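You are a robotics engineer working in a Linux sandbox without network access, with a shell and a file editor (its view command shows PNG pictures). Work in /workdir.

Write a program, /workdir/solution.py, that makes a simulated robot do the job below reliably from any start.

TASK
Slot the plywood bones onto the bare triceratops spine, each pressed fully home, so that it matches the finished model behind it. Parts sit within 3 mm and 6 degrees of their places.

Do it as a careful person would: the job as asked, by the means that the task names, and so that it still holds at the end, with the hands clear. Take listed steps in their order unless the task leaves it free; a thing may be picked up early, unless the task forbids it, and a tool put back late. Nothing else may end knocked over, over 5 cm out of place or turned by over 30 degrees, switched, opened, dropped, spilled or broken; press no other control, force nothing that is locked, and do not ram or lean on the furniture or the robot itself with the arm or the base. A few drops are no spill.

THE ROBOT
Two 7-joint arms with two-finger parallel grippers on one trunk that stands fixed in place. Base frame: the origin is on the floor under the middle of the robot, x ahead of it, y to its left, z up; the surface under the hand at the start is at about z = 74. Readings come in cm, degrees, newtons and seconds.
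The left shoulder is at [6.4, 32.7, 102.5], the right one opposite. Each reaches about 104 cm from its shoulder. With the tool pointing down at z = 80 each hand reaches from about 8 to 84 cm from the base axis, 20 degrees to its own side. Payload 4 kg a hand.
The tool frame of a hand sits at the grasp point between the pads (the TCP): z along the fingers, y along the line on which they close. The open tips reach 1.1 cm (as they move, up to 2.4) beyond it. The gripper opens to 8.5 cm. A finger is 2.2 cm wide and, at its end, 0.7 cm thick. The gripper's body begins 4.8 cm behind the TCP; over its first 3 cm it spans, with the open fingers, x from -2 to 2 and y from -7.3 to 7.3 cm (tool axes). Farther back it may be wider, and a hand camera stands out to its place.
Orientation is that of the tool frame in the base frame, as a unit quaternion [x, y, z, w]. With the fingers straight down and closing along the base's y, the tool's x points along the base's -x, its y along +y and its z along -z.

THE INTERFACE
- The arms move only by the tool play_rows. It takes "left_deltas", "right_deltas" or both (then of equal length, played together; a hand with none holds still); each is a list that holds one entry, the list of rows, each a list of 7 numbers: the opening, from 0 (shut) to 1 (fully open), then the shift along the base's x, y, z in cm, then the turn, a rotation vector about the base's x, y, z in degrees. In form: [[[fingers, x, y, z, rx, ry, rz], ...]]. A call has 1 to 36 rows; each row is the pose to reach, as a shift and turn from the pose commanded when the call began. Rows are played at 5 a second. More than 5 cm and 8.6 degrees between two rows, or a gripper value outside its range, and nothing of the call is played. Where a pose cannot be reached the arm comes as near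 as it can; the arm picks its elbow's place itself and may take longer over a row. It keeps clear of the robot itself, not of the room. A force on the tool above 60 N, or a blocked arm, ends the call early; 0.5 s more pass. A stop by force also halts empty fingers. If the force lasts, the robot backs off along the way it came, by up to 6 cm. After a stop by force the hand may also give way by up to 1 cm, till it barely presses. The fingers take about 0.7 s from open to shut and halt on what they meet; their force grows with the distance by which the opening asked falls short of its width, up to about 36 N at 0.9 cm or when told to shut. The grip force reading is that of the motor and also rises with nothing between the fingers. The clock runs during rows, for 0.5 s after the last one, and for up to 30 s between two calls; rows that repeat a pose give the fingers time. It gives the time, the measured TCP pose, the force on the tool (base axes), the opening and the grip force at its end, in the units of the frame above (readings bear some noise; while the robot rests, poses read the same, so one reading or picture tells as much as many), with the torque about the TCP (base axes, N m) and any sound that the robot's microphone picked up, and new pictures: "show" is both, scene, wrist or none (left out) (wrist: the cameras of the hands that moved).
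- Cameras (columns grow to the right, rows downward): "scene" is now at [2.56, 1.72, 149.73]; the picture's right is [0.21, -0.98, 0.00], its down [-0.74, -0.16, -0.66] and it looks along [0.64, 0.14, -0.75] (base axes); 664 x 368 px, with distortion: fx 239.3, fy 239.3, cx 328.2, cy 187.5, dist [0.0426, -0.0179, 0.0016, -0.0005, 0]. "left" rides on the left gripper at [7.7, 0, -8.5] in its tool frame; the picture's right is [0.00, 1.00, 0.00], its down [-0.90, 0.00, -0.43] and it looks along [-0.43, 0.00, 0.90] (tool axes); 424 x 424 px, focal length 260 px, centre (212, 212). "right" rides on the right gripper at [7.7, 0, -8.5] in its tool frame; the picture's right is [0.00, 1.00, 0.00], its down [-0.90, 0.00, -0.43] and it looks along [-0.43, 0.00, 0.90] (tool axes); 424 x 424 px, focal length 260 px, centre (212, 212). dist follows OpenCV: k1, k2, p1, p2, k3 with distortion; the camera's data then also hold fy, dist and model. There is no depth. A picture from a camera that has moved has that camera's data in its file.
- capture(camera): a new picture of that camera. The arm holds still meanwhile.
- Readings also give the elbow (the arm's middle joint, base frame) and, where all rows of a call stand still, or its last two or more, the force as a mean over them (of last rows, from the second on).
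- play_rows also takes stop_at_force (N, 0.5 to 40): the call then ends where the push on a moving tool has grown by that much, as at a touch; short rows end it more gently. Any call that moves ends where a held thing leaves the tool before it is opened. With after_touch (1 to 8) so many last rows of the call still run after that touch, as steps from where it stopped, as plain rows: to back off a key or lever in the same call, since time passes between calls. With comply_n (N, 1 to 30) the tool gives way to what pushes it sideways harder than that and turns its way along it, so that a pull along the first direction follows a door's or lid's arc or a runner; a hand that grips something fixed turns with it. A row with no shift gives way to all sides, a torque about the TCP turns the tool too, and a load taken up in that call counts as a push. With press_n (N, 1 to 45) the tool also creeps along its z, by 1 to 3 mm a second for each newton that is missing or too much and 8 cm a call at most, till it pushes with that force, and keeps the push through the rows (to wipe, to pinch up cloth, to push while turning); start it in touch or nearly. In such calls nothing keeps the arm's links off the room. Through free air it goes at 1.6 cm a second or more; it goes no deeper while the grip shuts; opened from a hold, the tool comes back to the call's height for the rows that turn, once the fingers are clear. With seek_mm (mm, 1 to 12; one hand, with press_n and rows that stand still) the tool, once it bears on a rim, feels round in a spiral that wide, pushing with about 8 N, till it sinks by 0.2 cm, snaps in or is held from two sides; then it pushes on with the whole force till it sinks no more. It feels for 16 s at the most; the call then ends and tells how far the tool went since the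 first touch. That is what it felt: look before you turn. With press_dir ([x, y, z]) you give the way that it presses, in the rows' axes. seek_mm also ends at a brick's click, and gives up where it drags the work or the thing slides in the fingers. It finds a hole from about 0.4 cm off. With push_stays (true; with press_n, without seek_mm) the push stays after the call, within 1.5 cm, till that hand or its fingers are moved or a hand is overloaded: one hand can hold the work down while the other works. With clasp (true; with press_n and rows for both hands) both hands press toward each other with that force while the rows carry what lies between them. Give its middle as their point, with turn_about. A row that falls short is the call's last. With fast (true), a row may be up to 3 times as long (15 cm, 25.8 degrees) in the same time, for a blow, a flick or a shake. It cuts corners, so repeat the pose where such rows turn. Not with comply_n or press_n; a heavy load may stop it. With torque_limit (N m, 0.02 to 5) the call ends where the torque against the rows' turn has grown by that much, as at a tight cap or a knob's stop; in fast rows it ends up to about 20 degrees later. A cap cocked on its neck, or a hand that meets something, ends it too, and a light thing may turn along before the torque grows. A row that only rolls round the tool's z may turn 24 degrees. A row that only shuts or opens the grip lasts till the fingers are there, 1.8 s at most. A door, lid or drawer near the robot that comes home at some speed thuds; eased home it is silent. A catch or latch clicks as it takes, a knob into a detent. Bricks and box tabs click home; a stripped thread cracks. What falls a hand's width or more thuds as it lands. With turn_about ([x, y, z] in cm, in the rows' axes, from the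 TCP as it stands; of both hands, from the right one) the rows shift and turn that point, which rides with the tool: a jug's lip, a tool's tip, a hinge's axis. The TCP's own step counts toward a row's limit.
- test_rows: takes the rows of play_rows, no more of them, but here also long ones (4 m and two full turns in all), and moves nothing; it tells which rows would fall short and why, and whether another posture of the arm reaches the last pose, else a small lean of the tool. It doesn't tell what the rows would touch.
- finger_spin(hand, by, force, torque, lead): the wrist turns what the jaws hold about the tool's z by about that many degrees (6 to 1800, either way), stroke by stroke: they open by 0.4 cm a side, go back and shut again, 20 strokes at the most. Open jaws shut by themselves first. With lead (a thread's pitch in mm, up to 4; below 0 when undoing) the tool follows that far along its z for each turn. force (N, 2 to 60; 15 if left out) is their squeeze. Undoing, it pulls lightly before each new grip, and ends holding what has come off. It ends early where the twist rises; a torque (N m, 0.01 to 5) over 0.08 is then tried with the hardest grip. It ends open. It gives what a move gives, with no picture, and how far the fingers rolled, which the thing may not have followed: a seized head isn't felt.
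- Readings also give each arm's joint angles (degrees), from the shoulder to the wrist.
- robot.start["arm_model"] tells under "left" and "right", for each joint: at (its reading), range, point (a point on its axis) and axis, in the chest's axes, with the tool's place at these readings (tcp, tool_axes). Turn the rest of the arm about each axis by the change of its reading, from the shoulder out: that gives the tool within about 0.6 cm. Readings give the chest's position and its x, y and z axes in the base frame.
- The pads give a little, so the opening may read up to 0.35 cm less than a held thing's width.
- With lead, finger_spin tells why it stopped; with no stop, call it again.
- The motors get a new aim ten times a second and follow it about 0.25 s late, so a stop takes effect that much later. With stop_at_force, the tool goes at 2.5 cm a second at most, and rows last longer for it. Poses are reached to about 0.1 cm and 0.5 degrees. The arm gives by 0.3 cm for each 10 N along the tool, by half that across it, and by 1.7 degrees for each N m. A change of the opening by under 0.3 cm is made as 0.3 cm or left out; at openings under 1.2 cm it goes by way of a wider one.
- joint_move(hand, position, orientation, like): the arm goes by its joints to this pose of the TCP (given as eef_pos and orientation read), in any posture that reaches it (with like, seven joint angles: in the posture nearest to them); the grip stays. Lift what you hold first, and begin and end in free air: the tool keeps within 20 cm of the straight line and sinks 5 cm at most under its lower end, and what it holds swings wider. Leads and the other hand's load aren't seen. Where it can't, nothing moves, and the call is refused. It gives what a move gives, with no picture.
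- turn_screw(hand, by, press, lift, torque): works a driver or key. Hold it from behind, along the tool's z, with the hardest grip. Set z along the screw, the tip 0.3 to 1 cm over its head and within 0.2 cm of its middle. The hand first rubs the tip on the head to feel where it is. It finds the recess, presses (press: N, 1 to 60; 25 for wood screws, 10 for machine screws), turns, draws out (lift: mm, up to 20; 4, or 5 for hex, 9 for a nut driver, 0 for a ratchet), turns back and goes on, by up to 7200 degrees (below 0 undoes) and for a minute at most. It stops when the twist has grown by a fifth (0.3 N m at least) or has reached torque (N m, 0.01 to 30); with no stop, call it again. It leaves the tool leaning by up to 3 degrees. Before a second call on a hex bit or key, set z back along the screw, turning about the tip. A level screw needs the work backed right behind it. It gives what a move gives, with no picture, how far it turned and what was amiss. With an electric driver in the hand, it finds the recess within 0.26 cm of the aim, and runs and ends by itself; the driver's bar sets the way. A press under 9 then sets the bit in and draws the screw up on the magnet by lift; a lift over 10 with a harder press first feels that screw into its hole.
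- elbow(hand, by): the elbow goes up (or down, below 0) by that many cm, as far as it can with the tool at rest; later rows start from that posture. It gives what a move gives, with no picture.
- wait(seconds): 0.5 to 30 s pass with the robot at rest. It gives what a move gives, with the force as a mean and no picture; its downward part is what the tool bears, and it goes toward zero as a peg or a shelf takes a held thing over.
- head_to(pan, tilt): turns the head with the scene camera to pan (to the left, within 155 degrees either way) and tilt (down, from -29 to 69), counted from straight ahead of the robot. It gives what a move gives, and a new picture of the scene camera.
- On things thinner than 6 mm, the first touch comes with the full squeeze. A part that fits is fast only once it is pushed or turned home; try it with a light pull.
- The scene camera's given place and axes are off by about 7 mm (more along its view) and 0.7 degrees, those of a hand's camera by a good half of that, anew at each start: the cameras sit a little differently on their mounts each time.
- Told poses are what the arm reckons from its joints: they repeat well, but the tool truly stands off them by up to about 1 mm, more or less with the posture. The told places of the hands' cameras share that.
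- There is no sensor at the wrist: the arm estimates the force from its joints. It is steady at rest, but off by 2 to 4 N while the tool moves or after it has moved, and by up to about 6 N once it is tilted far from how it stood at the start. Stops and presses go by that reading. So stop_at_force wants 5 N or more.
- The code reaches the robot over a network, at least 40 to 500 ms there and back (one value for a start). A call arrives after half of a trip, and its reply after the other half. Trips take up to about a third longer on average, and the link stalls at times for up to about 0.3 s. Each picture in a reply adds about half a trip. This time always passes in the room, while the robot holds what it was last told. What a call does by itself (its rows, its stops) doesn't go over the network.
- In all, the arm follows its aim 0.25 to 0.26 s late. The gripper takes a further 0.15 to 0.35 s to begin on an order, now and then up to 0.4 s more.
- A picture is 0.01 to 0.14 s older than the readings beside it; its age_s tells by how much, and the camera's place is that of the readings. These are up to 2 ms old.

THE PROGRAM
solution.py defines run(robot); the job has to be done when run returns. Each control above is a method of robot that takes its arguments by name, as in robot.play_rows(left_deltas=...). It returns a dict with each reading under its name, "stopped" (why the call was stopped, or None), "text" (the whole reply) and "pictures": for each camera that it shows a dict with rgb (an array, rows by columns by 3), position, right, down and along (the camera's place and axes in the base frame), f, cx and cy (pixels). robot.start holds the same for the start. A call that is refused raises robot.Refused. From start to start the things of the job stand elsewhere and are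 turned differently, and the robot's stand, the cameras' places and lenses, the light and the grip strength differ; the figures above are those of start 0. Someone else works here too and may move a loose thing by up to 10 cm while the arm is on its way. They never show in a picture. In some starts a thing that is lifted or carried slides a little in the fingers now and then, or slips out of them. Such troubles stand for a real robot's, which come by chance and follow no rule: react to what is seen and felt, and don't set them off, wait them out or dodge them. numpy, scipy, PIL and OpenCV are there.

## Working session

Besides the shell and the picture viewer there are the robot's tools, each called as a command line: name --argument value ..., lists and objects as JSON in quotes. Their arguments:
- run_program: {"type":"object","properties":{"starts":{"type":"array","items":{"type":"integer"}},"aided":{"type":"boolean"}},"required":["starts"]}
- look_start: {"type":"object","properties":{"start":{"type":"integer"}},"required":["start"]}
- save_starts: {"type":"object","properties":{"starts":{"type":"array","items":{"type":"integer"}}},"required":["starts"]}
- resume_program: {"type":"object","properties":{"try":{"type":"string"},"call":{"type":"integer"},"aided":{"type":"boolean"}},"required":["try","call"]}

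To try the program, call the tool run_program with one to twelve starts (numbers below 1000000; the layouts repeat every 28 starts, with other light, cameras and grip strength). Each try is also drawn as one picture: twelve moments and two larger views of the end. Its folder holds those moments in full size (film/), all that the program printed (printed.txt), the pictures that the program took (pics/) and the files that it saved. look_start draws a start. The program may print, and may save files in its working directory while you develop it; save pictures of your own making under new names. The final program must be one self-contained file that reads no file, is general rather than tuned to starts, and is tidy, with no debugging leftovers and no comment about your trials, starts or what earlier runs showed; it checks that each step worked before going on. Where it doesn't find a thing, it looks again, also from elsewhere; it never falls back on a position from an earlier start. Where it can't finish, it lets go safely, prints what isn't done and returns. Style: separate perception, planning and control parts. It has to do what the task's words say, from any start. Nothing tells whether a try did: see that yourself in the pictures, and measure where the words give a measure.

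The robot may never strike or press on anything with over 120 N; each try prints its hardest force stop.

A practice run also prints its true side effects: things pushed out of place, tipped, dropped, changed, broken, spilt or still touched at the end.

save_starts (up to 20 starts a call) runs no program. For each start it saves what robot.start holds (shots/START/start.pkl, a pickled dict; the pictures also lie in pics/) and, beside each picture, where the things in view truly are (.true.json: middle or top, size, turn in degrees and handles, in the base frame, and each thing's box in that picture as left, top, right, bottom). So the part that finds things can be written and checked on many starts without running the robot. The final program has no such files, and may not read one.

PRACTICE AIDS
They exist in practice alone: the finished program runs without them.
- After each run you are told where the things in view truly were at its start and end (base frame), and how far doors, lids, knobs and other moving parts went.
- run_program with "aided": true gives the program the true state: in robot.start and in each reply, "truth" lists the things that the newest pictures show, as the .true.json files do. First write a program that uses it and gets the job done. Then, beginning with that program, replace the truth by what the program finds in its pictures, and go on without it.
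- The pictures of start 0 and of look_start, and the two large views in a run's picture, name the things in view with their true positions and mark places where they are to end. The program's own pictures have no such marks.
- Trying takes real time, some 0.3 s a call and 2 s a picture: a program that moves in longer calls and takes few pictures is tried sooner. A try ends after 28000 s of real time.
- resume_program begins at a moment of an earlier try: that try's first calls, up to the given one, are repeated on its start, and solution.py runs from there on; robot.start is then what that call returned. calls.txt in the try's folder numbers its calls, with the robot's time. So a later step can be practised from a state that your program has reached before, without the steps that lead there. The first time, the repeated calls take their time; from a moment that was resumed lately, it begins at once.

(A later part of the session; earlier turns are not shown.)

```bash
cd /workdir && cat src/36_strays.py; sed -n 140,430p src/40_planning.py
```

```text
# How each colour looks beside the table's, as (log red/green, log blue/green, log brightness):
# its middle, how far light and shade move it either way, and its scatter.
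LOOKS = {"rim": ((0.34, -0.42, -0.3), (0.07, -0.12, -0.3), (0.045, 0.07, 0.22)),
         "brown": ((0.41, -0.5, -0.12), (0.08, -0.09, -0.38), (0.04, 0.05, 0.2)),
         "pale": ((0.05, -0.19, 0.5), (0.08, -0.15, -0.37), (0.035, 0.05, 0.22)),
         "yellow": ((0.21, -0.95, 0.25), (0.08, -0.18, -0.35), (0.06, 0.12, 0.28)),
         "orange": ((0.53, -0.65, 0.0), (0.17, -0.15, -0.45), (0.06, 0.1, 0.24)),
         "green": ((-0.26, -0.55, 0.1), (0.04, -0.1, -0.5), (0.1, 0.11, 0.3)),
         "blue": ((-0.36, 0.33, 0.0), (0.14, -0.09, -0.3), (0.1, 0.1, 0.38))}
SCATTER = {"table": (0.03, 0.035, 0.25), "wood": (0.04, 0.05, 0.2), "grey": (0.04, 0.06, 1), "ply": (0.07, 0.1, 0.35)}
STRAY_STEPS = (7, 5, 4, 3, 2, 2)
CERTAIN = 0.62
OVEREXPOSED = 232


def nearest_shade(shade, colour):
    """The shade of that colour which comes nearest to this one."""
    middle, way, scatter = (np.array(values, np.float32) for values in LOOKS[colour])
    share = ((shade - middle) / scatter ** 2) @ way / ((way / scatter) ** 2).sum()
    return middle + np.clip(share, -1, 1)[..., None] * way


def unclipped(view, colour):
    """The view's shades, with overexposed channels set as that colour would have them."""
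    brightest = np.subtract(*LOOKS[colour][:2], dtype=np.float32)
    tint = np.insert(brightest[:2], 1, 0)
    logs = np.insert(view.shade[..., :2], 1, 0, 2) + view.shade[..., 2:]
    clipped = (view.rgb > OVEREXPOSED) & (colour not in ("rim", "brown"))
    red, green, blue = np.moveaxis(np.where(clipped, (logs - tint).max(2, keepdims=True) + tint, logs), 2, 0)
    return np.dstack([red - green, blue - green, np.where(clipped.any(2), brightest[2], green)])


def colour_cost(view, colour):
    shade, scatter = unclipped(view, colour), np.float32(LOOKS[colour][2])
    return (((shade - nearest_shade(shade, colour)) / scatter) ** 2).sum(2) + 2 * np.log(scatter.prod()) + 1.5


class Clue:
    """For each pixel of a view, how strongly it speaks for (1) or against (-1) a stray piece."""

    def __init__(self, world, view, piece):
        self.view, bodies = view, world.bodies()
        labels, nearness = (image[1::FINE, 1::FINE] for image in render(view, bodies))
        pixels = np.stack(np.meshgrid(*map(np.arange, view.mask.shape[::-1])), -1)
        rays = np.insert((pixels - view.centre) / view.focal, 2, 1, -1) @ view.pose[:3, :3].T
        to_table = (view.pose[2, 3] - TABLE_HEIGHT) / np.maximum(-rays[..., 2], 1e-3)
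        self.depth = np.minimum(to_table, 1 / np.maximum(nearness, 1e-4)).astype(np.float32)
        on_table = world.inside_table(view.pose[:3, 3] + rays * to_table[..., None]) > 1.5
        counts = (view.mask > 0) & ((labels > 0) | on_table)

        expected, scatter = np.zeros_like(view.shade), np.zeros_like(view.shade) + np.float32(SCATTER["table"])
        for label in np.unique(labels[counts]):
            here = labels == label
            shade, plate = np.median(view.shade[here & counts], 0), bodies[(int(label) - 1) // FACES].plate
            if label and plate.colour in LOOKS:
                expected[here] = nearest_shade(shade, plate.rim if label % FACES else plate.colour)
                scatter[here] = SCATTER["ply"]
            else:
                expected[here], scatter[here] = shade, SCATTER[plate.colour if label else "table"]
        near = np.ones((5, 5), np.uint8)
        scatter = cv2.dilate(scatter, near)
        off = view.shade - np.clip(view.shade, cv2.erode(expected, near), cv2.dilate(expected, near))
        surprise = np.minimum(((off / scatter) ** 2).sum(2), 16)
        face, rim = (np.clip((surprise + 2 * np.log(scatter.prod(2)) - colour_cost(view, colour)) / 6, -1, 1)
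                     for colour in (piece.plate.colour, "rim"))
        self.map = (np.maximum(face, np.minimum(np.maximum(rim, surprise / 4 - 3.8), 0.3)) * counts).astype(np.float32)

    def at(self, points, blur):
        """What the view says of these points; nothing where they are hidden."""
        rows = points.reshape(-1, points.shape[-2], 3)
        hidden = transform(inverse(self.view.pose), rows)[..., 2] > self.view.sample(self.depth, rows) + 0.6
        return (self.view.sample(cv2.GaussianBlur(self.map, (0, 0), blur), rows) * ~hidden).reshape(points.shape[:-1])


def lattice(low, high, step):
    return np.stack(np.meshgrid(*(np.arange(a, b + step / 2, step) for a, b in zip(low, high)), indexing="ij"), -1)


def likely_places(world, clues, lost_at):
    """The few places over the table to which the clues point most."""
    points = lattice((*world.table_top.min(0), TABLE_HEIGHT + 0.6), (*world.table_top.max(0), TABLE_HEIGHT + 15), 0.8)
    said = np.array([clue.at(points, 1.0) for clue in clues])
    total = said.sum(0).clip(0)
    agreed = (2 * total / np.maximum(np.abs(said).sum(0), 1) - 1).clip(0) * total * said.max(0) ** 2
    score = gaussian_filter(agreed, 2, mode="constant")
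    score /= 1 + np.linalg.norm(points[..., :2] - lost_at[:2], axis=-1) / 25
    for _ in range(3):
        best = np.unravel_index(score.argmax(), score.shape)
        if score[best] > 0.01:
            yield points[best]
        score[np.linalg.norm(points - points[best], axis=-1) < 6] = 0


@functools.cache
def attitudes(symmetric):
    """Rotations that cover all the ways in which a plate may lie, in groups with the same normal."""
    groups = []
    for slope in np.arange(0, 91 if symmetric else 181, 15):
        for side in np.linspace(0, 360, int(24 * np.sin(np.radians(slope))) + 1, endpoint=False):
            tipped = turn(UP * side) @ turn((90 + slope, 0, 0))
            groups.append([tipped @ turn((0, spin, 0)) for spin in range(0, 360, 12)])
    return np.array(groups)


def stray_guesses(world, clues, piece, place):
    """The poses near a place in which a piece best covers what the clues show, the best first."""
    step, reach, pad = 0.4, 11, 14
    points = lattice(place - step * (reach + pad), place + step * (reach + pad), step)
    buried = world.above_ground(points) < -0.2
    volumes = np.array([np.where(buried, -1, clue.at(points, 1.5)) for clue in clues], np.float32)
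    sights = np.array([unit(place - clue.view.pose[:3, 3]) for clue in clues])
    spots = np.insert(piece.plate.inner_points(0.55), 1, 0, 1) - piece.plate.middle

    def weights(axes):
        return np.abs(sights @ axes[:, 1]).astype(np.float32) + 0.15

    def score(frame):
        cells = ((transform(frame, spots) - points[0, 0, 0]) / step).T
        return weights(frame[:3, :3]) @ [map_coordinates(volume, cells, order=1).mean() for volume in volumes]

    rough = []
    for group in attitudes(piece.kind not in CARRIERS):
        volume = np.tensordot(weights(group[0]), volumes, 1)
        windows = np.lib.stride_tricks.sliding_window_view(volume, (2 * reach + 1,) * 3)
        for axes in group:
            sums = windows[tuple((np.round(spots @ axes.T / step).astype(int) + pad).T)].sum(0)
            best = np.array(np.unravel_index(sums.argmax(), sums.shape))
            rough.append((sums.max(), pose(points[tuple(best + pad)], axes)))
    guesses = []
    for frame in distinct(piece.kind, rough, 16):
        for size in (1, 1, 0.5, 0.5, 0.25):
            for move in np.vstack([np.eye(6), -np.eye(6)]) * size:
                frame = max(frame, frame @ pose(0.3 * move[:3], turn(6 * move[3:])), key=score)
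        guesses.append((score(frame), frame))
    return [(score(frame), frame @ pose(-piece.plate.middle)) for frame in distinct(piece.kind, guesses, 7)]


def outline_guesses(board, views, piece):
    """The poses, flat on a board, in which a bone's outline best follows edges; its colour may pass for wood."""
    step, top, plate = 0.15, board.fixed[0], piece.plate
    corner = top.plate.high + (4, 4, PLY)
    points = transform(top.pose, lattice(corner * (-1, -1, 1), corner, step)[:, :, 0])
    tensor = 0
    for view in views:
        image = view.sample(np.log(cv2.GaussianBlur(view.rgb, (0, 0), 0.7) + 3), points)
        gx, gy = (cv2.Sobel(image, cv2.CV_32F, *order) for order in ((0, 1), (1, 0)))
        xx, xy, yy = (gx * gx).sum(2), (gx * gy).sum(2), (gy * gy).sum(2)
        tensor += np.array([xx - yy, 2 * xy]) * view.sample(view.mask, points) / (xx + yy + 0.1)
    sides = np.roll(plate.border, -1, 0) - plate.border
    rated = []
    for yaw in range(0, 360, 4):
        axes = turn(UP * yaw) @ turn((90, 0, 0))
        flat, reach = axes[:2, ::2], int(np.linalg.norm(plate.high - plate.middle) / step) + 2
        cells = np.round((plate.border + sides / 2 - plate.middle[::2]) @ flat.T / step).astype(int) + reach
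        doubled = -((sides @ flat.T) @ (1, 1j)) ** 2 / np.linalg.norm(sides, axis=1)
        kernels = np.zeros((2, 2 * reach + 1, 2 * reach + 1), np.float32)
        kernels[:, cells[:, 0], cells[:, 1]] = doubled.real, doubled.imag
        score = sum(cv2.filter2D(layer, -1, kernel, borderType=cv2.BORDER_CONSTANT)
                    for layer, kernel in zip(tensor, kernels))
        best = np.unravel_index(score.argmax(), score.shape)
        rated.append((score[best], pose(points[best] - UP * PLY / 2, top.pose[:3, :3] @ axes) @ pose(-plate.middle)))
    return distinct(piece.kind, rated, 2)


def distinct(kind, rated, count):
    """The best of the rated poses that are not alike."""
    kept = []
    for _, frame in sorted(rated, key=lambda entry: -entry[0]):
        if len(kept) == count:
            break
        if not any(np.all(np.array(separation(same, old)) < (1, 22)) for old in kept for same in equivalents(kind, frame)):
            kept.append(frame)
    return kept


def locate_stray(world, piece, clues, lost_at, usual):
    """Puts a lost piece where the clues most suggest that it lies. Returns how well its edges bear that out.

    usual are poses into which it may have dropped straight down.
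    """
    def showing(point):
        return [clue for clue in clues if clue.view.shows(point)][-6:]

    def scenes(guess):
        piece.link.pose, views = guess, [clue.view for clue in showing(transform(guess, piece.plate.middle))]
        return [(view.around(piece.middle, 8), world.bodies() + [piece]) for view in views if len(views) > 1]

    def fitted(guess, whatever_colour=SURE):
        seen = scenes(guess)
        found = fit(seen, {piece.link: LOOSE_PLAY, **{view.slack: PAIR_PLAY for view, _ in seen}}, STRAY_STEPS)
        rating, face = support(found, [piece]), transform(piece.pose, piece.plate.dots[::7])
        if seen and rating < whatever_colour:
            colour = np.mean([clue.at(face, 1.0) for clue in showing(transform(guess, piece.plate.middle))])
            rating *= min(1 + 0.6 * colour, 1)
        amount = sum(edges.agreement().sum() for edges in found if edges.body is piece)
        for view, _ in seen:
            view.slack.pose = np.eye(4)
        return rating * amount, rating, piece.link.pose

    def glance(guess):
        return support([edges for scene in scenes(guess) for edges in match(*scene, 3)], [piece])

    rough = [(score / (2 + rank), guess) for rank, place in enumerate(likely_places(world, clues, lost_at))
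             if len(showing(place)) > 1 for score, guess in stray_guesses(world, showing(place), piece, place)]
    best = 0, 0, piece.link.pose
    for guess in distinct(piece.kind, rough, 10) + usual:
        if best[1] < CERTAIN:
            best = max(best, fitted(guess), key=by_first)
    for board in [*world.holders, world.spine]:
        views = [clue.view for clue in showing(board.link.pose[:3, 3])]
        if best[1] < SURE and len(views) > 1 and piece.kind not in CARRIERS:
            best = max(best, *(fitted(guess, FAIR) for guess in outline_guesses(board, views, piece)), key=by_first)
    if piece.kind == "frill" and best[1] > 0.2:
        middle = transform(best[2], piece.plate.middle)
        spun = [turned_about(best[2], best[2][:3, 1] * angle, middle) for angle in range(15, 360, 15)]
        best = max(best, *map(fitted, sorted(spun, key=glance)[-3:]), key=by_first)
    _, rating, piece.link.pose = best
    return rating
        if following is None or np.any(np.array(separation(kept[-1], following)) > (stride, 7.5)):
            kept.append(tool)
    return kept[1:]


def load_points(world, arm):
    """The corners of what a hand holds, in the tool's frame; the fingertips if it is empty."""
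    return np.vstack([UP * tip_reach(PLY)] + [transform(piece.link.pose, piece.plate.points) for piece in world.on(arm)])


def raised(world, arm, tool, ceiling=CEILING):
    """The pose straight above this one at which the hand and its load clear everything."""
    load = load_points(world, arm)
    lowest = min(arm.shape.lowest(tool), transform(tool, load)[:, 2].min())
    tool = shifted(tool, UP * max(ceiling - lowest, 0))
    return arm.model.eased(tool, transform(tool, far_end(load)))


def far_end(load):
    return load[load[:, 2] > load[:, 2].max() - 1].mean(0)


def route(world, arm, start, goal):
    """Paths up from the start, across, and down to the goal or to the ceiling over it."""
    pivot, shape = far_end(load_points(world, arm)), arm.shape
    tall = cloud(world.model.fixed if world.model.found else [])
    for ceiling in CEILING + np.array([0, 5, 10]):
        stops = [start, raised(world, arm, start, ceiling), raised(world, arm, goal, ceiling), raised(world, arm, goal)]
        legs = [line_path(arm.model, a, b, pivot) for a, b in zip(stops, stops[1:]) if max(separation(a, b)) > 0.02]
        if all(shape.clearance(tool, tall) > 2 for tool in sum(legs, [])[::3]):
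            break
    return legs


def descent(world, arm, goal):
    """Paths to the point over a goal at the tool's present height, and straight down from there."""
    pivot = far_end(load_points(world, arm))
    above = shifted(goal, UP * (transform(arm.aim, pivot) - transform(goal, pivot))[2])
    above = arm.model.eased(above, transform(above, pivot))
    return [line_path(arm.model, a, b, pivot) for a, b in ((arm.aim, above), (above, goal))]


def arm_gap(model, legs, spheres):
    """How near an arm comes to the other's spheres along these paths."""
    return min([sphere_gap(model.spheres(tool), spheres) for tool in sum(legs, [])[::-2]], default=np.inf)


def vantage(world, arm, target, distances, preference, obstacles=()):
    """The best viewpoint that an arm can get to and away from, or None.

    obstacles are the other arm's spheres as it stands, and as it is going to stand.
    """
    things = cloud([body for body in world.bodies() if body not in world.on(arm)])
    model, shape = arm.model, arm.shape
    free = (tool for tool in viewpoints(model, target, distances, preference, arm.aim)
            if shape.lowest(tool) >= CEILING and shape.clearance(tool, things) > 2.5
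            and all(arm_gap(model, [[tool]], spheres) > ARM_CLEARANCE + 1.5 for spheres in obstacles))
    for tool in itertools.islice(free, 25):
        there_and_back = route(world, arm, arm.aim, tool) + route(world, arm, tool, model.park)
        if all(arm_gap(model, there_and_back, spheres) > ARM_CLEARANCE for spheres in obstacles[:1]):
            return tool
    return None


def viewpoints(model, target, distances, preference, near):
    """Tool poses whose camera looks at the target, the best and nearest first.

    preference(direction, tool) rates a direction of view; less is better.
    """
    rated = []
    for lean, axes in leaning_axes((12, 24, 34, 44), 15):
        direction = axes @ CAMERA_AXES[:, 2]
        for rank, distance in enumerate(distances):
            tool = pose(target - distance * direction - axes @ CAMERA_PLACE, axes)
            cost = preference(direction, tool)
            if cost < np.inf:
                way = np.linalg.norm(tool[:3, 3] - near[:3, 3]) / 150 + np.linalg.norm(axes - near[:3, :3]) / 8
                rated.append((cost + model.strain(tool) + 0.3 * rank + lean / 200 + way, tool))
    return [tool for cost, tool in sorted(rated, key=by_first) if cost < np.inf]


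def facing(normal, elevation):
    """Prefers views of a face with that normal from about that many degrees above."""
    def preference(direction, _):
        squareness, steepness = abs(unit(direction[:2]) @ normal[:2]), np.degrees(np.arcsin(-direction[2]))
        if squareness < 0.55 or abs(steepness - elevation) > 16:
            return np.inf
        return 5 * (1 - min(squareness, 0.92)) ** 2 + ((steepness - elevation) / 16) ** 2
    return preference


def anywhere(direction, _):
    """Prefers flat views, from any side."""
    return 3 * direction[2] ** 2


def along(wanted):
    """Prefers views in about that direction."""
    def preference(direction, _):
        return np.inf if direction @ wanted < 0.9 else 40 * (1 - direction @ wanted)
    return preference


def from_above(model, roll):
    """Prefers steep views with the hand rolled by that much."""
    def preference(direction, tool):
        return np.inf if direction[2] > -0.7 else ((model.wrist_angles(tool)[2] - roll) / 25) ** 2
    return preference


def pad_area(plate, tool):
    """How much of the plate lies between the pads, with the tool's pose given in the plate's frame."""
    local = transform(inverse(tool), plate.dots)
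    beyond = local[:, 2] - tip_reach(PLY)
    return np.sum((np.abs(local[:, 0]) < 1.1) & (beyond < 0) & (beyond > -3.8)) * DOT_SPACING ** 2


def pinch(tip, tilt, camera_side):
    """The tool's pose, in a plate's frame, with the fingertips at that point of its faces."""
    axes = turn((0, tilt, 0)) @ tool_axes(90 - 90 * camera_side)
    return pose(np.asarray(tip) - tip_reach(PLY) * axes[:, 2], axes)


@functools.cache
def face_grasps(kind, tilt, camera_side):
    """Ways to pinch a piece from above, as (weakness, tool in the piece's frame); the firmest first."""
    plate, grasps = SHAPES[kind], []
    if kind in CARRIERS:
        x, z = SLOT_ENDS[kind]
        for aside, above in itertools.product(np.arange(1.5, 3.7, 0.25), np.arange(-1.6, 1.0, 0.35)):
            tool = pinch((x - np.sign(x) * aside, 0, z + above), tilt, camera_side)
            grasps.append((pad_area(plate, tool), 0.3 * (aside - 1.5), tool))
    else:
        forward = turn((0, tilt, 0)) @ -UP
        for depth in (1.8, 1.3, 0.8) if kind == "frill" else (0.9, 0.7, 0.5, 0.3):
            tool = pinch(UP * (plate.high[2] - 0.8) + depth * forward, tilt, camera_side)
            grasps.append((pad_area(plate, tool), 0, tool))
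    ample = 5.0 if kind in CARRIERS else 2.5
    rated = [(lever + 3 * max(1 - area / ample, 0) ** 2 - area / 100, tool) for area, lever, tool in grasps if area > 1.2]
    return sorted(rated, key=by_first)


def surroundings(bodies, frame):
    """Bodies as seen from a frame, in a form that can be a key."""
    return tuple((body.plate, tuple(np.round(inverse(frame) @ body.pose, 2).ravel())) for body in bodies)


@functools.lru_cache(64)
def surrounding_cloud(around):
    return np.vstack([transform(np.reshape(frame, (4, 4)), plate.cloud) for plate, frame in around])


@functools.cache
def fitting_grasp(kind, tilt, camera_side, at_start, at_seat):
    """The firmest grasp that leaves the fingers room in both surroundings, or None."""
    for weakness, tool in face_grasps(kind, tilt, camera_side):
        if (hand_shape(RELEASE_GAP).clearance(tool, surrounding_cloud(at_seat)) > 0.22
                and hand_shape(PICK_GAP).clearance(tool, surrounding_cloud(at_start)) > 0.3):
            return weakness, tool
    return None


class Transfer:
    """A way to take a piece to its seat: which arm, and the tool in the piece's frame."""

    def __init__(self, piece, arm, grasp, seat, cost):
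        self.piece, self.arm, self.grasp, self.seat, self.cost = piece, arm, grasp, seat, cost


def work_strain(model, tool, rise):
    """The strain of working at a pose and straight above it."""
    strain = model.strain(tool)
    return max(strain, model.strain(shifted(tool, UP * rise))) if strain < np.inf else strain


def has_room(world, tool, board, margin=0.8, held=None):
    """Whether a hand at work on one board keeps clear of what stands on the others or lies about."""
    others = cloud([body for each in world.boards + [world.table] if each is not board
                    for body in world.group(each) if body is not held])
    return hand_shape(PICK_GAP).clearance(tool, others) > margin


def plan_transfer(world, arms, piece, seat):
    """The easiest way to take a piece from where it stands to its seat, or None."""
    start, spine, best = piece.pose, world.spine.link.pose, None
    at_start = surroundings([body for body in world.group(piece.carrier) if body is not piece], start)
    ends = [(end, surroundings(world.group(world.spine), spine @ end)) for end in equivalents(piece.kind, seat)]
    for tilt, side in itertools.product(sorted(range(-45, 46, 5), key=abs), (1, -1)):
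        leaning = (tilt / 22) ** 2 + abs(tilt) / 60 + 0.3 * (tilt * side > 0)
        for end, at_seat in ends:
            fitting = (best is None or leaning < best.cost) and fitting_grasp(piece.kind, tilt, side, at_start, at_seat)
            for arm in arms if fitting else ():
                weakness, grasp = fitting
                pick, place = start @ grasp, spine @ end @ grasp
                cost = (leaning + weakness + work_strain(arm.model, pick, HOLDER_DEPTH + 0.4)
                        + work_strain(arm.model, place, LOW_HOVER))
                if (cost < (best.cost if best else np.inf)
                        and has_room(world, pick, piece.carrier) and has_room(world, place, world.spine)):
                    best = Transfer(piece, arm, grasp, end, cost)
    return best


def stock(world, kind):
    return [piece for piece in world.pieces if piece.kind == kind and piece.carrier in world.holders]


def plan_step(world, arms, kind, seat):
    """The easiest transfer of any piece of that kind from a holder, or None."""
    plans = [plan_transfer(world, arms, piece, seat) for piece in stock(world, kind)]
    return min(filter(None, plans), key=lambda plan: plan.cost, default=None)


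def outlook(world, arms, steps, chosen=None):
    """What the steps (or the chosen ones among them) would cost, done one after another."""
    before = [(piece, piece.carrier, piece.link.pose) for piece in world.pieces]
    costs = {}
    for index, (kind, seat) in enumerate(steps):
        plan = None
        if chosen is None or index in chosen:
            plan = plan_step(world, arms, kind, seat)
            costs[index] = plan.cost if plan else IMPOSSIBLE
        (plan.piece if plan else stock(world, kind)[0]).put(world.spine, plan.seat if plan else seat)
    for piece, carrier, frame in before:
        piece.put(carrier, frame)
    return costs


def slide_goals(world, board):
    """Poses near a board's own place to which it can be slid without touching another."""
    others = cKDTree(cloud([body for each in world.boards if each is not board for body in each.fixed[:2]])[:, :2])
    footprint = transform(board.fixed[0].chain[1].pose, board.fixed[0].plate.cloud)
    for direction, angle in itertools.product(range(90, 271, 30), (0, -20, 20)):
        goal = shifted(board.origin @ pose(yaw=angle), MOST_SLIDE * turn(UP * direction)[:, 0])
        points = transform(goal, footprint)
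        if others.query(points[:, :2])[0].min() > 3 and world.inside_table(points).min() > 3:
            yield goal


def handles(world, board):
    """Tool poses, in a board's frame, that pinch something by which it can be slid."""
    for tilt, side in itertools.product((0, -10, 10, -20, 20, -30, 30), (1, -1)):
        if board is world.spine:
            yield from (pinch((x, 0, z), tilt, side) for x, z in ((0, 10.4), (-2.8, 10.5), (-12.8, 8.6), (11.3, 8.2)))
        else:
            yield from (piece.link.pose @ tool for piece in world.on(board)
                        for _, tool in face_grasps(piece.kind, tilt, side)[:1])


def plan_handle(world, arms, board, goal):
    """The arm and handle with which to slide a board to that pose, or None."""
    options = [(work_strain(arm.model, board.link.pose @ handle, 2) + work_strain(arm.model, goal @ handle, 2)
                + np.linalg.norm(handle[:2, 3]) / 6 + 6 * (1 + handle[2, 2]), arm, handle)
               for handle in handles(world, board) for arm in arms]
    own = transform(inverse(board.link.pose), cloud(world.group(board)))
    for cost, arm, handle in sorted(options, key=by_first):
        if (cost < np.inf and hand_shape(PICK_GAP).clearance(handle, own) > 0.35
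                and all(has_room(world, place @ handle, board) for place in (board.link.pose, goal))):
            return arm, handle
    return None


def plan_slide(world, arms, steps):
    """Where a step is out of easy reach: (board, goal, arm, handle) of a slide that helps, or None."""
    costs = outlook(world, arms, steps)
    hard = [index for index, cost in costs.items() if cost > AWKWARD]
    if not hard:
        return None

    def cost_with(board, goal, chosen=None):
        was, board.link.pose = board.link.pose, goal
        total = sum(outlook(world, arms, steps, chosen).values())
        board.link.pose = was
        return total + separation(board.origin, goal)[1] / 40

    kinds = {steps[index][0] for index in hard}
    boards = [world.spine] + [board for board in world.holders if any(piece.kind in kinds for piece in world.on(board))]
    slides = sorted(((board, goal) for board in boards for goal in slide_goals(world, board)),
                    key=lambda slide: cost_with(*slide, hard))
    for total, board, goal in sorted(((cost_with(*slide), *slide) for slide in slides[:5]), key=by_first):
        handle = total < sum(costs.values()) - 2 and plan_handle(world, arms, board, goal)
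        if handle:
            return board, goal, *handle
    return None
```

```bash
cd /workdir && cat src/45_regrasping.py
```

```text
# ======================================================================================
# Planning for a piece that lies loose: picking it up and passing it from hand to hand
# ======================================================================================

PLATE_NORMAL = np.array([0.0, 1.0, 0.0])
PAD_HALF = 1.1
HAND_OVER_COST = 1.5
STAND_OFF = 14
EASY_REACH = 48


class Grasp:
    """The tool's pose in a piece's frame, the width between the pads, and the gap that goes round it."""

    def __init__(self, tool, width=PLY, weakness=0.0):
        self.tool, self.width, self.weakness = tool, width, weakness
        self.gap = min(width + PICK_GAP - PLY, FULL_GAP)


def held_grasp(piece):
    """The grasp with which a piece is held now."""
    return Grasp(inverse(piece.link.pose), piece.carrier.width if piece.carrier.width > 1.5 * PLY else PLY)


def tool_at(tip, forward, closing, width):
    return pose(tip - tip_reach(width) * forward, np.array([np.cross(closing, forward), closing, forward]).T)


def edge_contact(along, aside, half):
    """Where pads of that half width meet an outline from both sides, and how badly they sit."""
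    def extremes(width):
        return np.array([along[np.abs(aside) < width].min(), along[np.abs(aside) < width].max()])

    ends = extremes(half)
    touches = [aside[(np.abs(aside) < half) & (np.abs(along - end) < 0.07)] for end in ends]
    skew = max(max(map(min, touches)) - min(map(max, touches)), 0) / (ends[1] - ends[0] + 0.1)
    slope = np.abs(extremes(half + 0.4) - ends).max() / 0.4
    flaw = 3 * skew + 2 * slope + 0.4 * max(1 - max(map(np.ptp, touches)), 0)
    return ends, flaw if skew < 0.25 and slope < 0.45 else np.inf


def edge_grasps(contact, closing, width, flaw, leans):
    """Grasps of two edges from either face. beyond is how far the tips pass the far face."""
    for normal, lean, beyond in itertools.product((PLATE_NORMAL, -PLATE_NORMAL), leans, (1.0, 0.4, 0, -0.2)):
        sideways, sine, cosine = np.cross(closing, normal), np.sin(np.radians(lean)), np.cos(np.radians(lean))
        tip = (contact + (PLY / 2 + beyond - PAD_HALF * abs(sine)) * normal
               + PAD_HALF * cosine * np.clip(lean / 30, -1, 1) * sideways)
        weakness = flaw + (lean / (11 + 60 * max(beyond, 0))) ** 2 + 0.2 * (beyond < 0.2) + 0.8 * (beyond < 0)
        yield Grasp(tool_at(tip, cosine * normal + sine * sideways, closing, width), width, weakness)


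@functools.cache
def all_grasps(kind):
    """Ways to hold a piece by its faces from any side, or by two edges."""
    plate, grasps = SHAPES[kind], []
    border = np.linspace(plate.border, np.roll(plate.border, -1, 0), 3, endpoint=False).reshape(-1, 2)
    for angle in range(0, 360, 10):
        way = turn(PLATE_NORMAL * angle) @ UP
        side = np.cross(PLATE_NORMAL, way)
        along, across = border @ way[::2], border @ side[::2]
        for offset in np.arange(across.min() + 0.3, across.max() - 0.2, 0.5):
            ends, flaw = edge_contact(along, across - offset, PAD_HALF)
            narrow_ends, narrow_flaw = edge_contact(along, across - offset, 0.4)
            for depth in (1.2, 2.2, 3.3) * (angle % 20 == 0):
                tool = tool_at(offset * side + (ends[0] + depth) * way, way, PLATE_NORMAL, PLY)
                area = pad_area(plate, tool)
                if area > 1:
                    grasps += [Grasp(tool @ pose(yaw=roll), PLY, 2 * max(1 - area / 3.5, 0) ** 2) for roll in (0, 180)]
            if flaw < np.inf and 2 * PLY < ends[1] - ends[0] < FULL_GAP - 1.2:
                may_lean = narrow_flaw < np.inf and np.abs(narrow_ends - ends).max() < 0.2
                off_centre = abs(offset - plate.dots.mean(0) @ side)
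                grasps += edge_grasps(offset * side + ends.mean() * way, way, ends[1] - ends[0], flaw + off_centre / 10,
                                      range(-60, 61, 15) if may_lean else [0])
    return grasps


def seat_cost(world, arm, piece, grasp, seat):
    """How hard it is for an arm to bring a piece into that seat with that grasp; infinite if it can't."""
    local = transform(inverse(grasp.tool), piece.plate.dots)
    pads = piece.plate.dots[(np.abs(local[:, 0]) < PAD_HALF) & (np.abs(local[:, 2] - tip_reach(PLY) + 1.9) < 1.9)]
    area, tilt = len(pads) * DOT_SPACING ** 2, np.degrees(np.arccos(np.clip(-grasp.tool[2, 2], -1, 1)))
    if grasp.width > PLY or tilt > 55 or area < 0.5:
        return np.inf
    lever = abs(pads[:, 0].mean() - SLOT_ENDS[piece.kind][0]) - (1.5 if piece.kind in CARRIERS else 0.2)
    seated = world.spine.link.pose @ seat
    strain = work_strain(arm.model, seated @ grasp.tool, LOW_HOVER)
    if lever > (2.5 if piece.kind in CARRIERS else 1.0) or strain == np.inf:
        return np.inf
    around = surrounding_cloud(surroundings(world.group(world.spine), seated))
    if (hand_shape(RELEASE_GAP).clearance(grasp.tool, around) < 0
            or not has_room(world, seated @ grasp.tool, world.spine, 0.3, piece)):
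        return np.inf
    return strain + (tilt / 22) ** 2 + tilt / 60 + 0.5 * max(lever, 0) + 3 * max(1 - area / 3, 0) ** 2


def best_seat(world, arm, piece, grasp, seat):
    """(cost, pose) of the easiest among the poses that fill a seat."""
    return min(((seat_cost(world, arm, piece, grasp, end), end) for end in equivalents(piece.kind, seat)), key=by_first)


def seating_grasps(world, arm, piece, seat):
    """Grasps with which an arm can seat a piece, as (cost, grasp); the best first."""
    arounds = [surrounding_cloud(surroundings(world.group(world.spine), world.spine.link.pose @ end))
               for end in equivalents(piece.kind, seat)]
    rated = []
    for tilt, side in itertools.product(range(-45, 46, 5), (1, -1)):
        roomy = (Grasp(tool) for _, tool in face_grasps(piece.kind, tilt, side)
                 if min(hand_shape(RELEASE_GAP).clearance(tool, around) for around in arounds) > 0.28)
        rated += [(best_seat(world, arm, piece, grasp, seat)[0], grasp) for grasp in itertools.islice(roomy, 1)]
    return sorted((entry for entry in rated if entry[0] < np.inf), key=by_first)


def hands_fit(given, taken, margin=0.6):
    """Whether one hand can come and take a piece, and the other then let go and leave."""
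    if given.tool[:3, 2] @ taken.tool[:3, 2] > 0.85 - margin / 2:
        return False
    for back, (moving, still) in itertools.product((0, 2, 4.5), ((taken, given), (given, taken))):
        tool = moving.tool @ pose((0, 0, -back))
        for gap in (moving.gap, moving.width)[:2 - bool(back)]:
            if hand_shape(still.width).clearance(still.tool, transform(tool, hand_shape(gap).cloud)) < margin:
                return False
    return True


def meeting(world, holds):
    """(strain, pose of the piece) at which the two (arm, grasp) can both hold it."""
    (_, left), (_, right) = sorted(holds, key=lambda hold: HANDS.index(hold[0].hand))
    across = unit(right.tool[:3, 2] - left.tool[:3, 2])
    forward = left.tool[:3, 2] + right.tool[:3, 2]
    forward = unit(forward if np.linalg.norm(forward) > 0.1 else np.cross(across, (1, 2, 3)))
    own = pose((left.tool[:3, 3] + right.tool[:3, 3]) / 2, np.array([forward, across, np.cross(forward, across)]).T)
    ahead = np.clip(world.table_top[:, 0].min() + 24, 46, 54)
    best = np.inf, None
    for pitch, roll, yaw in itertools.product(range(-180, 180, 20), (0, -20, 20), (0, -25, 25)):
        frame = pose((ahead, 0, 0), turn(UP * yaw) @ turn((roll, 0, 0)) @ turn((0, pitch, 0))) @ inverse(own)
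        if max((frame @ grasp.tool)[2, 2] for _, grasp in holds) < 0.2:
            lowest = min(-9, *(hand_shape(grasp.gap).lowest(frame @ grasp.tool) for _, grasp in holds))
            frame = shifted(frame, UP * (CEILING + 0.5 - lowest))
            strain = (abs(roll) + abs(yaw)) / 200
            for (arm, grasp), back in itertools.product(holds, (0, STAND_OFF)):
                strain += arm.model.strain(frame @ grasp.tool @ pose((0, 0, -back))) / 2 if strain < best[0] else 0
            if strain < best[0]:
                best = strain, frame
    return best


def stand_offs(taker, piece, grasp):
    """Poses from which a hand sees a piece that it is to take over: one from aside, if any, and one from behind."""
    giver, behind = piece.carrier, piece.pose @ grasp.tool @ pose((0, 0, -STAND_OFF))
    aside = [turned_about(behind, behind[:3, 0] * angle, piece.middle) for angle in (40, -40, 25, -25)]
    rated = [(taker.model.strain(tool) + index // 2, tool) for index, tool in enumerate(aside)
             if taker.shape.lowest(tool) > CEILING - 3
             and giver.shape.clearance(giver.aim, transform(tool, taker.shape.cloud)) > 2.5]
    return [tool for strain, tool in sorted(rated, key=by_first)[:1] if strain < np.inf] + [behind]


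class Relay:
    """Finds the hand-overs after which some hand can seat a piece."""

    def __init__(self, world, arms, piece, seat):
        self.world, self.piece, self.seat = world, piece, seat
        self.other = dict(zip(arms, arms[::-1]))
        self.finals = {arm: seating_grasps(world, arm, piece, seat) for arm in arms}

    def cheapest(self, arm, held, options, limit):
        """Of the options (cost, grasp) for the other hand, the cheapest that it can take over."""
        best, tried = (limit, None, None), 0
        for cost, grasp in options:
            if cost + HAND_OVER_COST >= best[0] - 0.3 or tried == 6:
                break
            if hands_fit(held, grasp):
                strain, frame = meeting(self.world, ((arm, held), (self.other[arm], grasp)))
                best, tried = min(best, (cost + HAND_OVER_COST + strain, grasp, frame), key=by_first), tried + 1
        return best

    def between(self, arm, held, limit):
        """Options (cost, grasp) with which the other hand can hold a piece while this one takes it anew."""
        finals = [grasp for _, grasp in self.finals[arm][:4]]
        ways = np.array([finals[0].tool[:3, 2], held.tool[:3, 2]])
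        opposed = sorted(all_grasps(self.piece.kind),
                         key=lambda grasp: grasp.weakness + (ways @ grasp.tool[:3, 2] + 0.2).clip(0).sum())
        usable = (grasp for grasp in opposed[:600:3]
                  if hands_fit(held, grasp) and any(hands_fit(grasp, final) for final in finals))
        return sorted(((grasp.weakness + self.cheapest(self.other[arm], grasp, self.finals[arm], limit)[0], grasp)
                       for grasp in itertools.islice(usable, 6)), key=by_first)

    def plan(self, arm, held, limit=IMPOSSIBLE, twice=True):
        """(cost, grasp for the other hand, where they meet); no grasp where this hand is to keep the piece."""
        best = min(best_seat(self.world, arm, self.piece, held, self.seat)[0], limit), None, None
        best = min(best, self.cheapest(arm, held, self.finals[self.other[arm]], best[0]), key=by_first)
        if twice and self.finals[arm] and best[0] > self.finals[arm][0][0] + 2 * HAND_OVER_COST + 1.5:
            best = min(best, self.cheapest(arm, held, self.between(arm, held, best[0]), best[0]), key=by_first)
        return best


def sweep(shift, height):
    """The shifts along a move and a rise after it."""
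    return np.vstack([np.linspace(0, shift, int(np.linalg.norm(shift) / 0.4) + 2),
                      np.linspace(shift, shift + UP * height, int(height / 0.4) + 2)])


class Clutter:
    """What stands around a loose piece."""

    def __init__(self, world, piece):
        self.world, self.piece, self.own = world, piece, cloud([piece])
        ground = world.ground()
        plywood, blocks = cloud([body for body in world.bodies() if body not in ground + [piece]]), cloud(ground)
        self.plywood, self.blocks = (points[np.linalg.norm(points - piece.middle, axis=1) < 38]
                                     for points in (plywood, blocks))
        self.rise = min(self.plywood[:, 2].max(initial=piece.middle[2] + 3), CEILING) - self.own[:, 2].min()

    def clear(self, gap, tool, shifts, also=()):
        """Whether the hand touches nothing at these shifts from a pose; its tips may rest on the ground."""
        shape = hand_shape(gap)
        if self.world.above_ground(transform(tool, shape.corners) + shifts[:, None, None]).min() < -0.06:
            return False
        return all(shape.clearance(shifted(tool, shift), points) > margin
                   for shift in shifts for points, margin in ((self.plywood, 0.2), (self.blocks, -0.06), *also))

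    def passable(self, arm, gap, tool, shift, also=()):
        """Whether the hand can go from a pose by a shift, and then up and away."""
        return (work_strain(arm.model, shifted(tool, shift), 3) < np.inf
                and self.clear(gap, tool, sweep(shift, self.rise + 2)[::2], also))

    def entry(self, arm, gap, tool, also=()):
        """The shift back from a pose at which the hand can come down to it, or None."""
        shifts = np.outer((2.5, 0, 5, 9), -tool[:3, 2])
        return next((shift for shift in shifts if self.passable(arm, gap, tool, shift, also)), None)

    def friction(self, shifts):
        """How hard the piece rubs on things while it goes by these shifts."""
        middle = self.piece.middle + shifts[-1] / 2
        near = self.plywood[np.linalg.norm((self.plywood - middle)[:, :2], axis=1) < 6 + np.linalg.norm(shifts[-1, :2]) / 2]
        room = self.piece.plate.distances(transform(inverse(self.piece.pose), near - shifts[:, None])).min(1, initial=1)
        room = np.minimum(room, self.world.above_ground(self.own[::4] + shifts[:, None]).min(1))
        return 3 * np.clip(min(room[0], 0) - 0.06 - room, 0, None).sum() + np.clip(0.3 - room, 0, 0.3).sum() / 10

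    def exits(self):
        """Moves that free the piece for a rise, as (cost, shift); the best first."""
        ways = [turn(UP * side) @ (np.cos(slope), 0, np.sin(slope))
                for side in range(0, 360, 20) for slope in (0.1, 0.5, 1.0)]
        ways += [sign * axis for axis in self.piece.pose[:3, :3].T for sign in (1, -1) if sign * axis[2] > 0.05]
        shifts = [np.zeros(3)] + [way * length for way in ways for length in (1.5, 3, 5.5, 9)]
        costs = [self.friction(sweep(shift, self.rise)) + np.linalg.norm(shift) / 15 for shift in shifts]
        return sorted(zip(costs, shifts), key=by_first)


class Approach:
    """A way to get at a piece: the tool comes down at the shift entry from its pose, and leaves by the shift leave."""

    def __init__(self, arm, grasp, tool, entry, leave, cost):
        self.arm, self.grasp, self.tool, self.entry, self.leave, self.cost = arm, grasp, tool, entry, leave, cost


def repeats(piece, tool, failed):
    """How much a pose of the tool is like the failed ones, which are given in the piece's frame."""
    return sum(np.exp(-np.sum((np.array(separation(tool, piece.pose @ old)) / (1.5, 20)) ** 2)) for old in failed)


def plan_pickup(world, arms, piece, seat, failed):
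    """The best way to lift a loose piece so that it can be seated, or None. failed are tool poses to shun."""
    clutter, relay, frame = Clutter(world, piece), Relay(world, arms, piece, seat), piece.pose
    exits, candidates = [entry for entry in clutter.exits() if entry[0] < 4], []
    for arm in arms:
        onward = min(passes * HAND_OVER_COST + min((cost for cost, _ in relay.finals[last]), default=4.5)
                     for passes, last in ((1, relay.other[arm]), (2.2, arm)))
        for cost, grasp in relay.finals[arm] + [(grasp.weakness + onward, grasp) for grasp in all_grasps(piece.kind)]:
            tool = frame @ grasp.tool
            if tool[2, 2] < -0.3 and hand_shape(grasp.width).lowest(tool) > TABLE_HEIGHT - 0.06:
                own = work_strain(arm.model, tool, 3) + 1 + tool[2, 2] + 3 * repeats(piece, tool, failed)
                candidates.append((own + cost, own, arm, grasp, tool))
    best, tried = None, 0
    for hope, own, arm, grasp, tool in sorted(candidates, key=by_first):
        limit = best.cost if best else IMPOSSIBLE
        if hope > limit - 0.5 or tried == 12:
            break
        if not all(clutter.clear(gap, tool, np.zeros((1, 3))) for gap in (grasp.gap, grasp.width)):
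            continue
        entry = clutter.entry(arm, grasp.gap, tool, [(clutter.own, 0.3)])
        ways = exits[:5] + [(cost, shift) for cost, shift in exits[5:] if unit(shift) @ tool[:3, 2] < -0.75][:5]
        leave = entry is not None and next((way for way in ways if clutter.passable(arm, grasp.width, tool, way[1])), None)
        if leave:
            tried, cost = tried + 1, own + grasp.weakness + leave[0]
            cost += relay.plan(arm, grasp, limit - cost, twice=tried < 4 or not best)[0]
            if cost < limit - 1e-6:
                best = Approach(arm, grasp, tool, entry, leave[1], cost)
    return best


def touches(clutter, arms, options):
    """Those of the options (cost, tool) in which the shut fingers fit, as (cost, arm, tool)."""
    for cost, tool in options:
        strains = {arm: work_strain(arm.model, tool, 2) for arm in arms}
        if min(strains.values()) < np.inf and clutter.clear(0, tool, np.zeros((1, 3))):
            yield from ((cost + strain, arm, tool) for arm, strain in strains.items() if strain < np.inf)


def plan_touch(clutter, rated, shift):
    """The cheapest of the touches to which the hand can come, and from which it can go by a shift; or None."""
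    for cost, arm, tool in sorted(rated, key=by_first)[:150]:
        if clutter.clear(0, tool, sweep(shift, 0)[::2]):
            entry = clutter.entry(arm, 0, shifted(tool, UP), [(clutter.own, 0.3)])
            if entry is not None and clutter.passable(arm, 0, shifted(tool, UP + shift), entry):
                return Approach(arm, None, tool, entry, shift, cost)
    return None


def plan_push(world, arm, piece):
    """A way to press on a piece that stands in its slot, straight over the slot, or None."""
    clutter, border, x = Clutter(world, piece), piece.plate.border, SLOT_ENDS[piece.kind][0]
    top = transform(piece.pose, (x, 0, border[np.abs(border[:, 0] - x) < 0.3, 1].max()))
    options = [((lean / 20) ** 2, pose(top - tip_reach(0) * axes[:, 2], axes))
               for lean, axes in leaning_axes((10, 20, 30, 40), 30)]
    return plan_touch(clutter, touches(clutter, [arm], options), np.zeros(3))


def upper_spots(points):
    """A few places, well apart, on the upper side of a cloud."""
    spots = []
    for point, near in zip(points, cKDTree(points[:, :2]).query_ball_point(points[:, :2], 0.7)):
        spot = points[near][points[near, 2] > point[2] - 0.25].mean(0)
        if points[near, 2].max() < point[2] + 0.15 and all(np.linalg.norm(spot - old) > 1.6 for old in spots):
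            spots.append(spot)
    return spots


def plan_drag(world, arms, piece, failed):
    """A way to draw a loose piece into the open with a fingertip on it, or None. failed are tool poses to shun."""
    clutter, options = Clutter(world, piece), []
    things = cKDTree(np.vstack([clutter.plywood, piece.middle + 50])[:, :2])
    corners = np.array([(x, y, tip_reach(0)) for x in (-PAD_HALF, PAD_HALF) for y in (-0.7, 0.7)])
    for spot, (lean, axes) in itertools.product(upper_spots(clutter.own), leaning_axes((12, 30, 50), 20)):
        tips = corners @ axes.T
        tool = pose(spot - np.average(tips, 0, np.exp(-5 * tips[:, 2])), axes)
        options.append(((lean / 50) ** 2 + 3 * repeats(piece, tool, failed), tool))
    rated = list(touches(clutter, arms, options))

    def hindrance(shift):
        goal = piece.middle + shift
        remoteness = min(abs(np.linalg.norm((goal - arm.model.shoulder)[:2]) - EASY_REACH) for arm in arms)
        room = things.query((clutter.own + shift)[:, :2])[0].clip(0, 4).mean()
        return (0.4 * clutter.friction(sweep(shift, 0)) - room + 0.1 * max(remoteness - 12, 0)
                + max(8 - world.inside_table(goal), 0))

    shifts = [length * turn(UP * side)[:, 0] for side in range(0, 360, 20) for length in (3, 5.5, 8)]
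    for shift in sorted(shifts, key=hindrance)[:20]:
        leading = [(cost + (piece.middle - transform(tool, UP * tip_reach(0))) @ unit(shift) / 2, arm, tool)
                   for cost, arm, tool in rated]
        plan = plan_touch(clutter, leading, shift)
        if plan:
            return plan
    return None


def in_slot(world, piece, seat):
    """The pose that fills a seat and just over which the piece stands, or None."""
    for end in equivalents(piece.kind, seat):
        off = deviation(*(frame @ pose(slot_end(piece.kind)) for frame in (world.spine.link.pose @ end, piece.pose)))
        if np.linalg.norm(off[:2]) < 0.3 and off[2] < 1 and np.linalg.norm(off[3:]) < 5:
            return end
    return None


def free_place(world, arm, piece):
    """A tool pose at which a held piece touches the table, well away from everything else."""
    things = cKDTree(cloud([body for body in world.bodies() if body is not piece])[:, :2])
    spots = lattice((30, -50, TABLE_HEIGHT), (70, 50, TABLE_HEIGHT), 4).reshape(-1, 3)
    room = np.minimum(things.query(spots[:, :2])[0], world.inside_table(spots) - 3)
    tools = [pose(spot + UP * load_points(world, arm)[:, 2].max(), tool_axes(arm.model.heading(spot))) for spot in spots]
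    return min(zip(room, tools), key=lambda entry: work_strain(arm.model, entry[1], 15) - min(entry[0], 15))[1]
```

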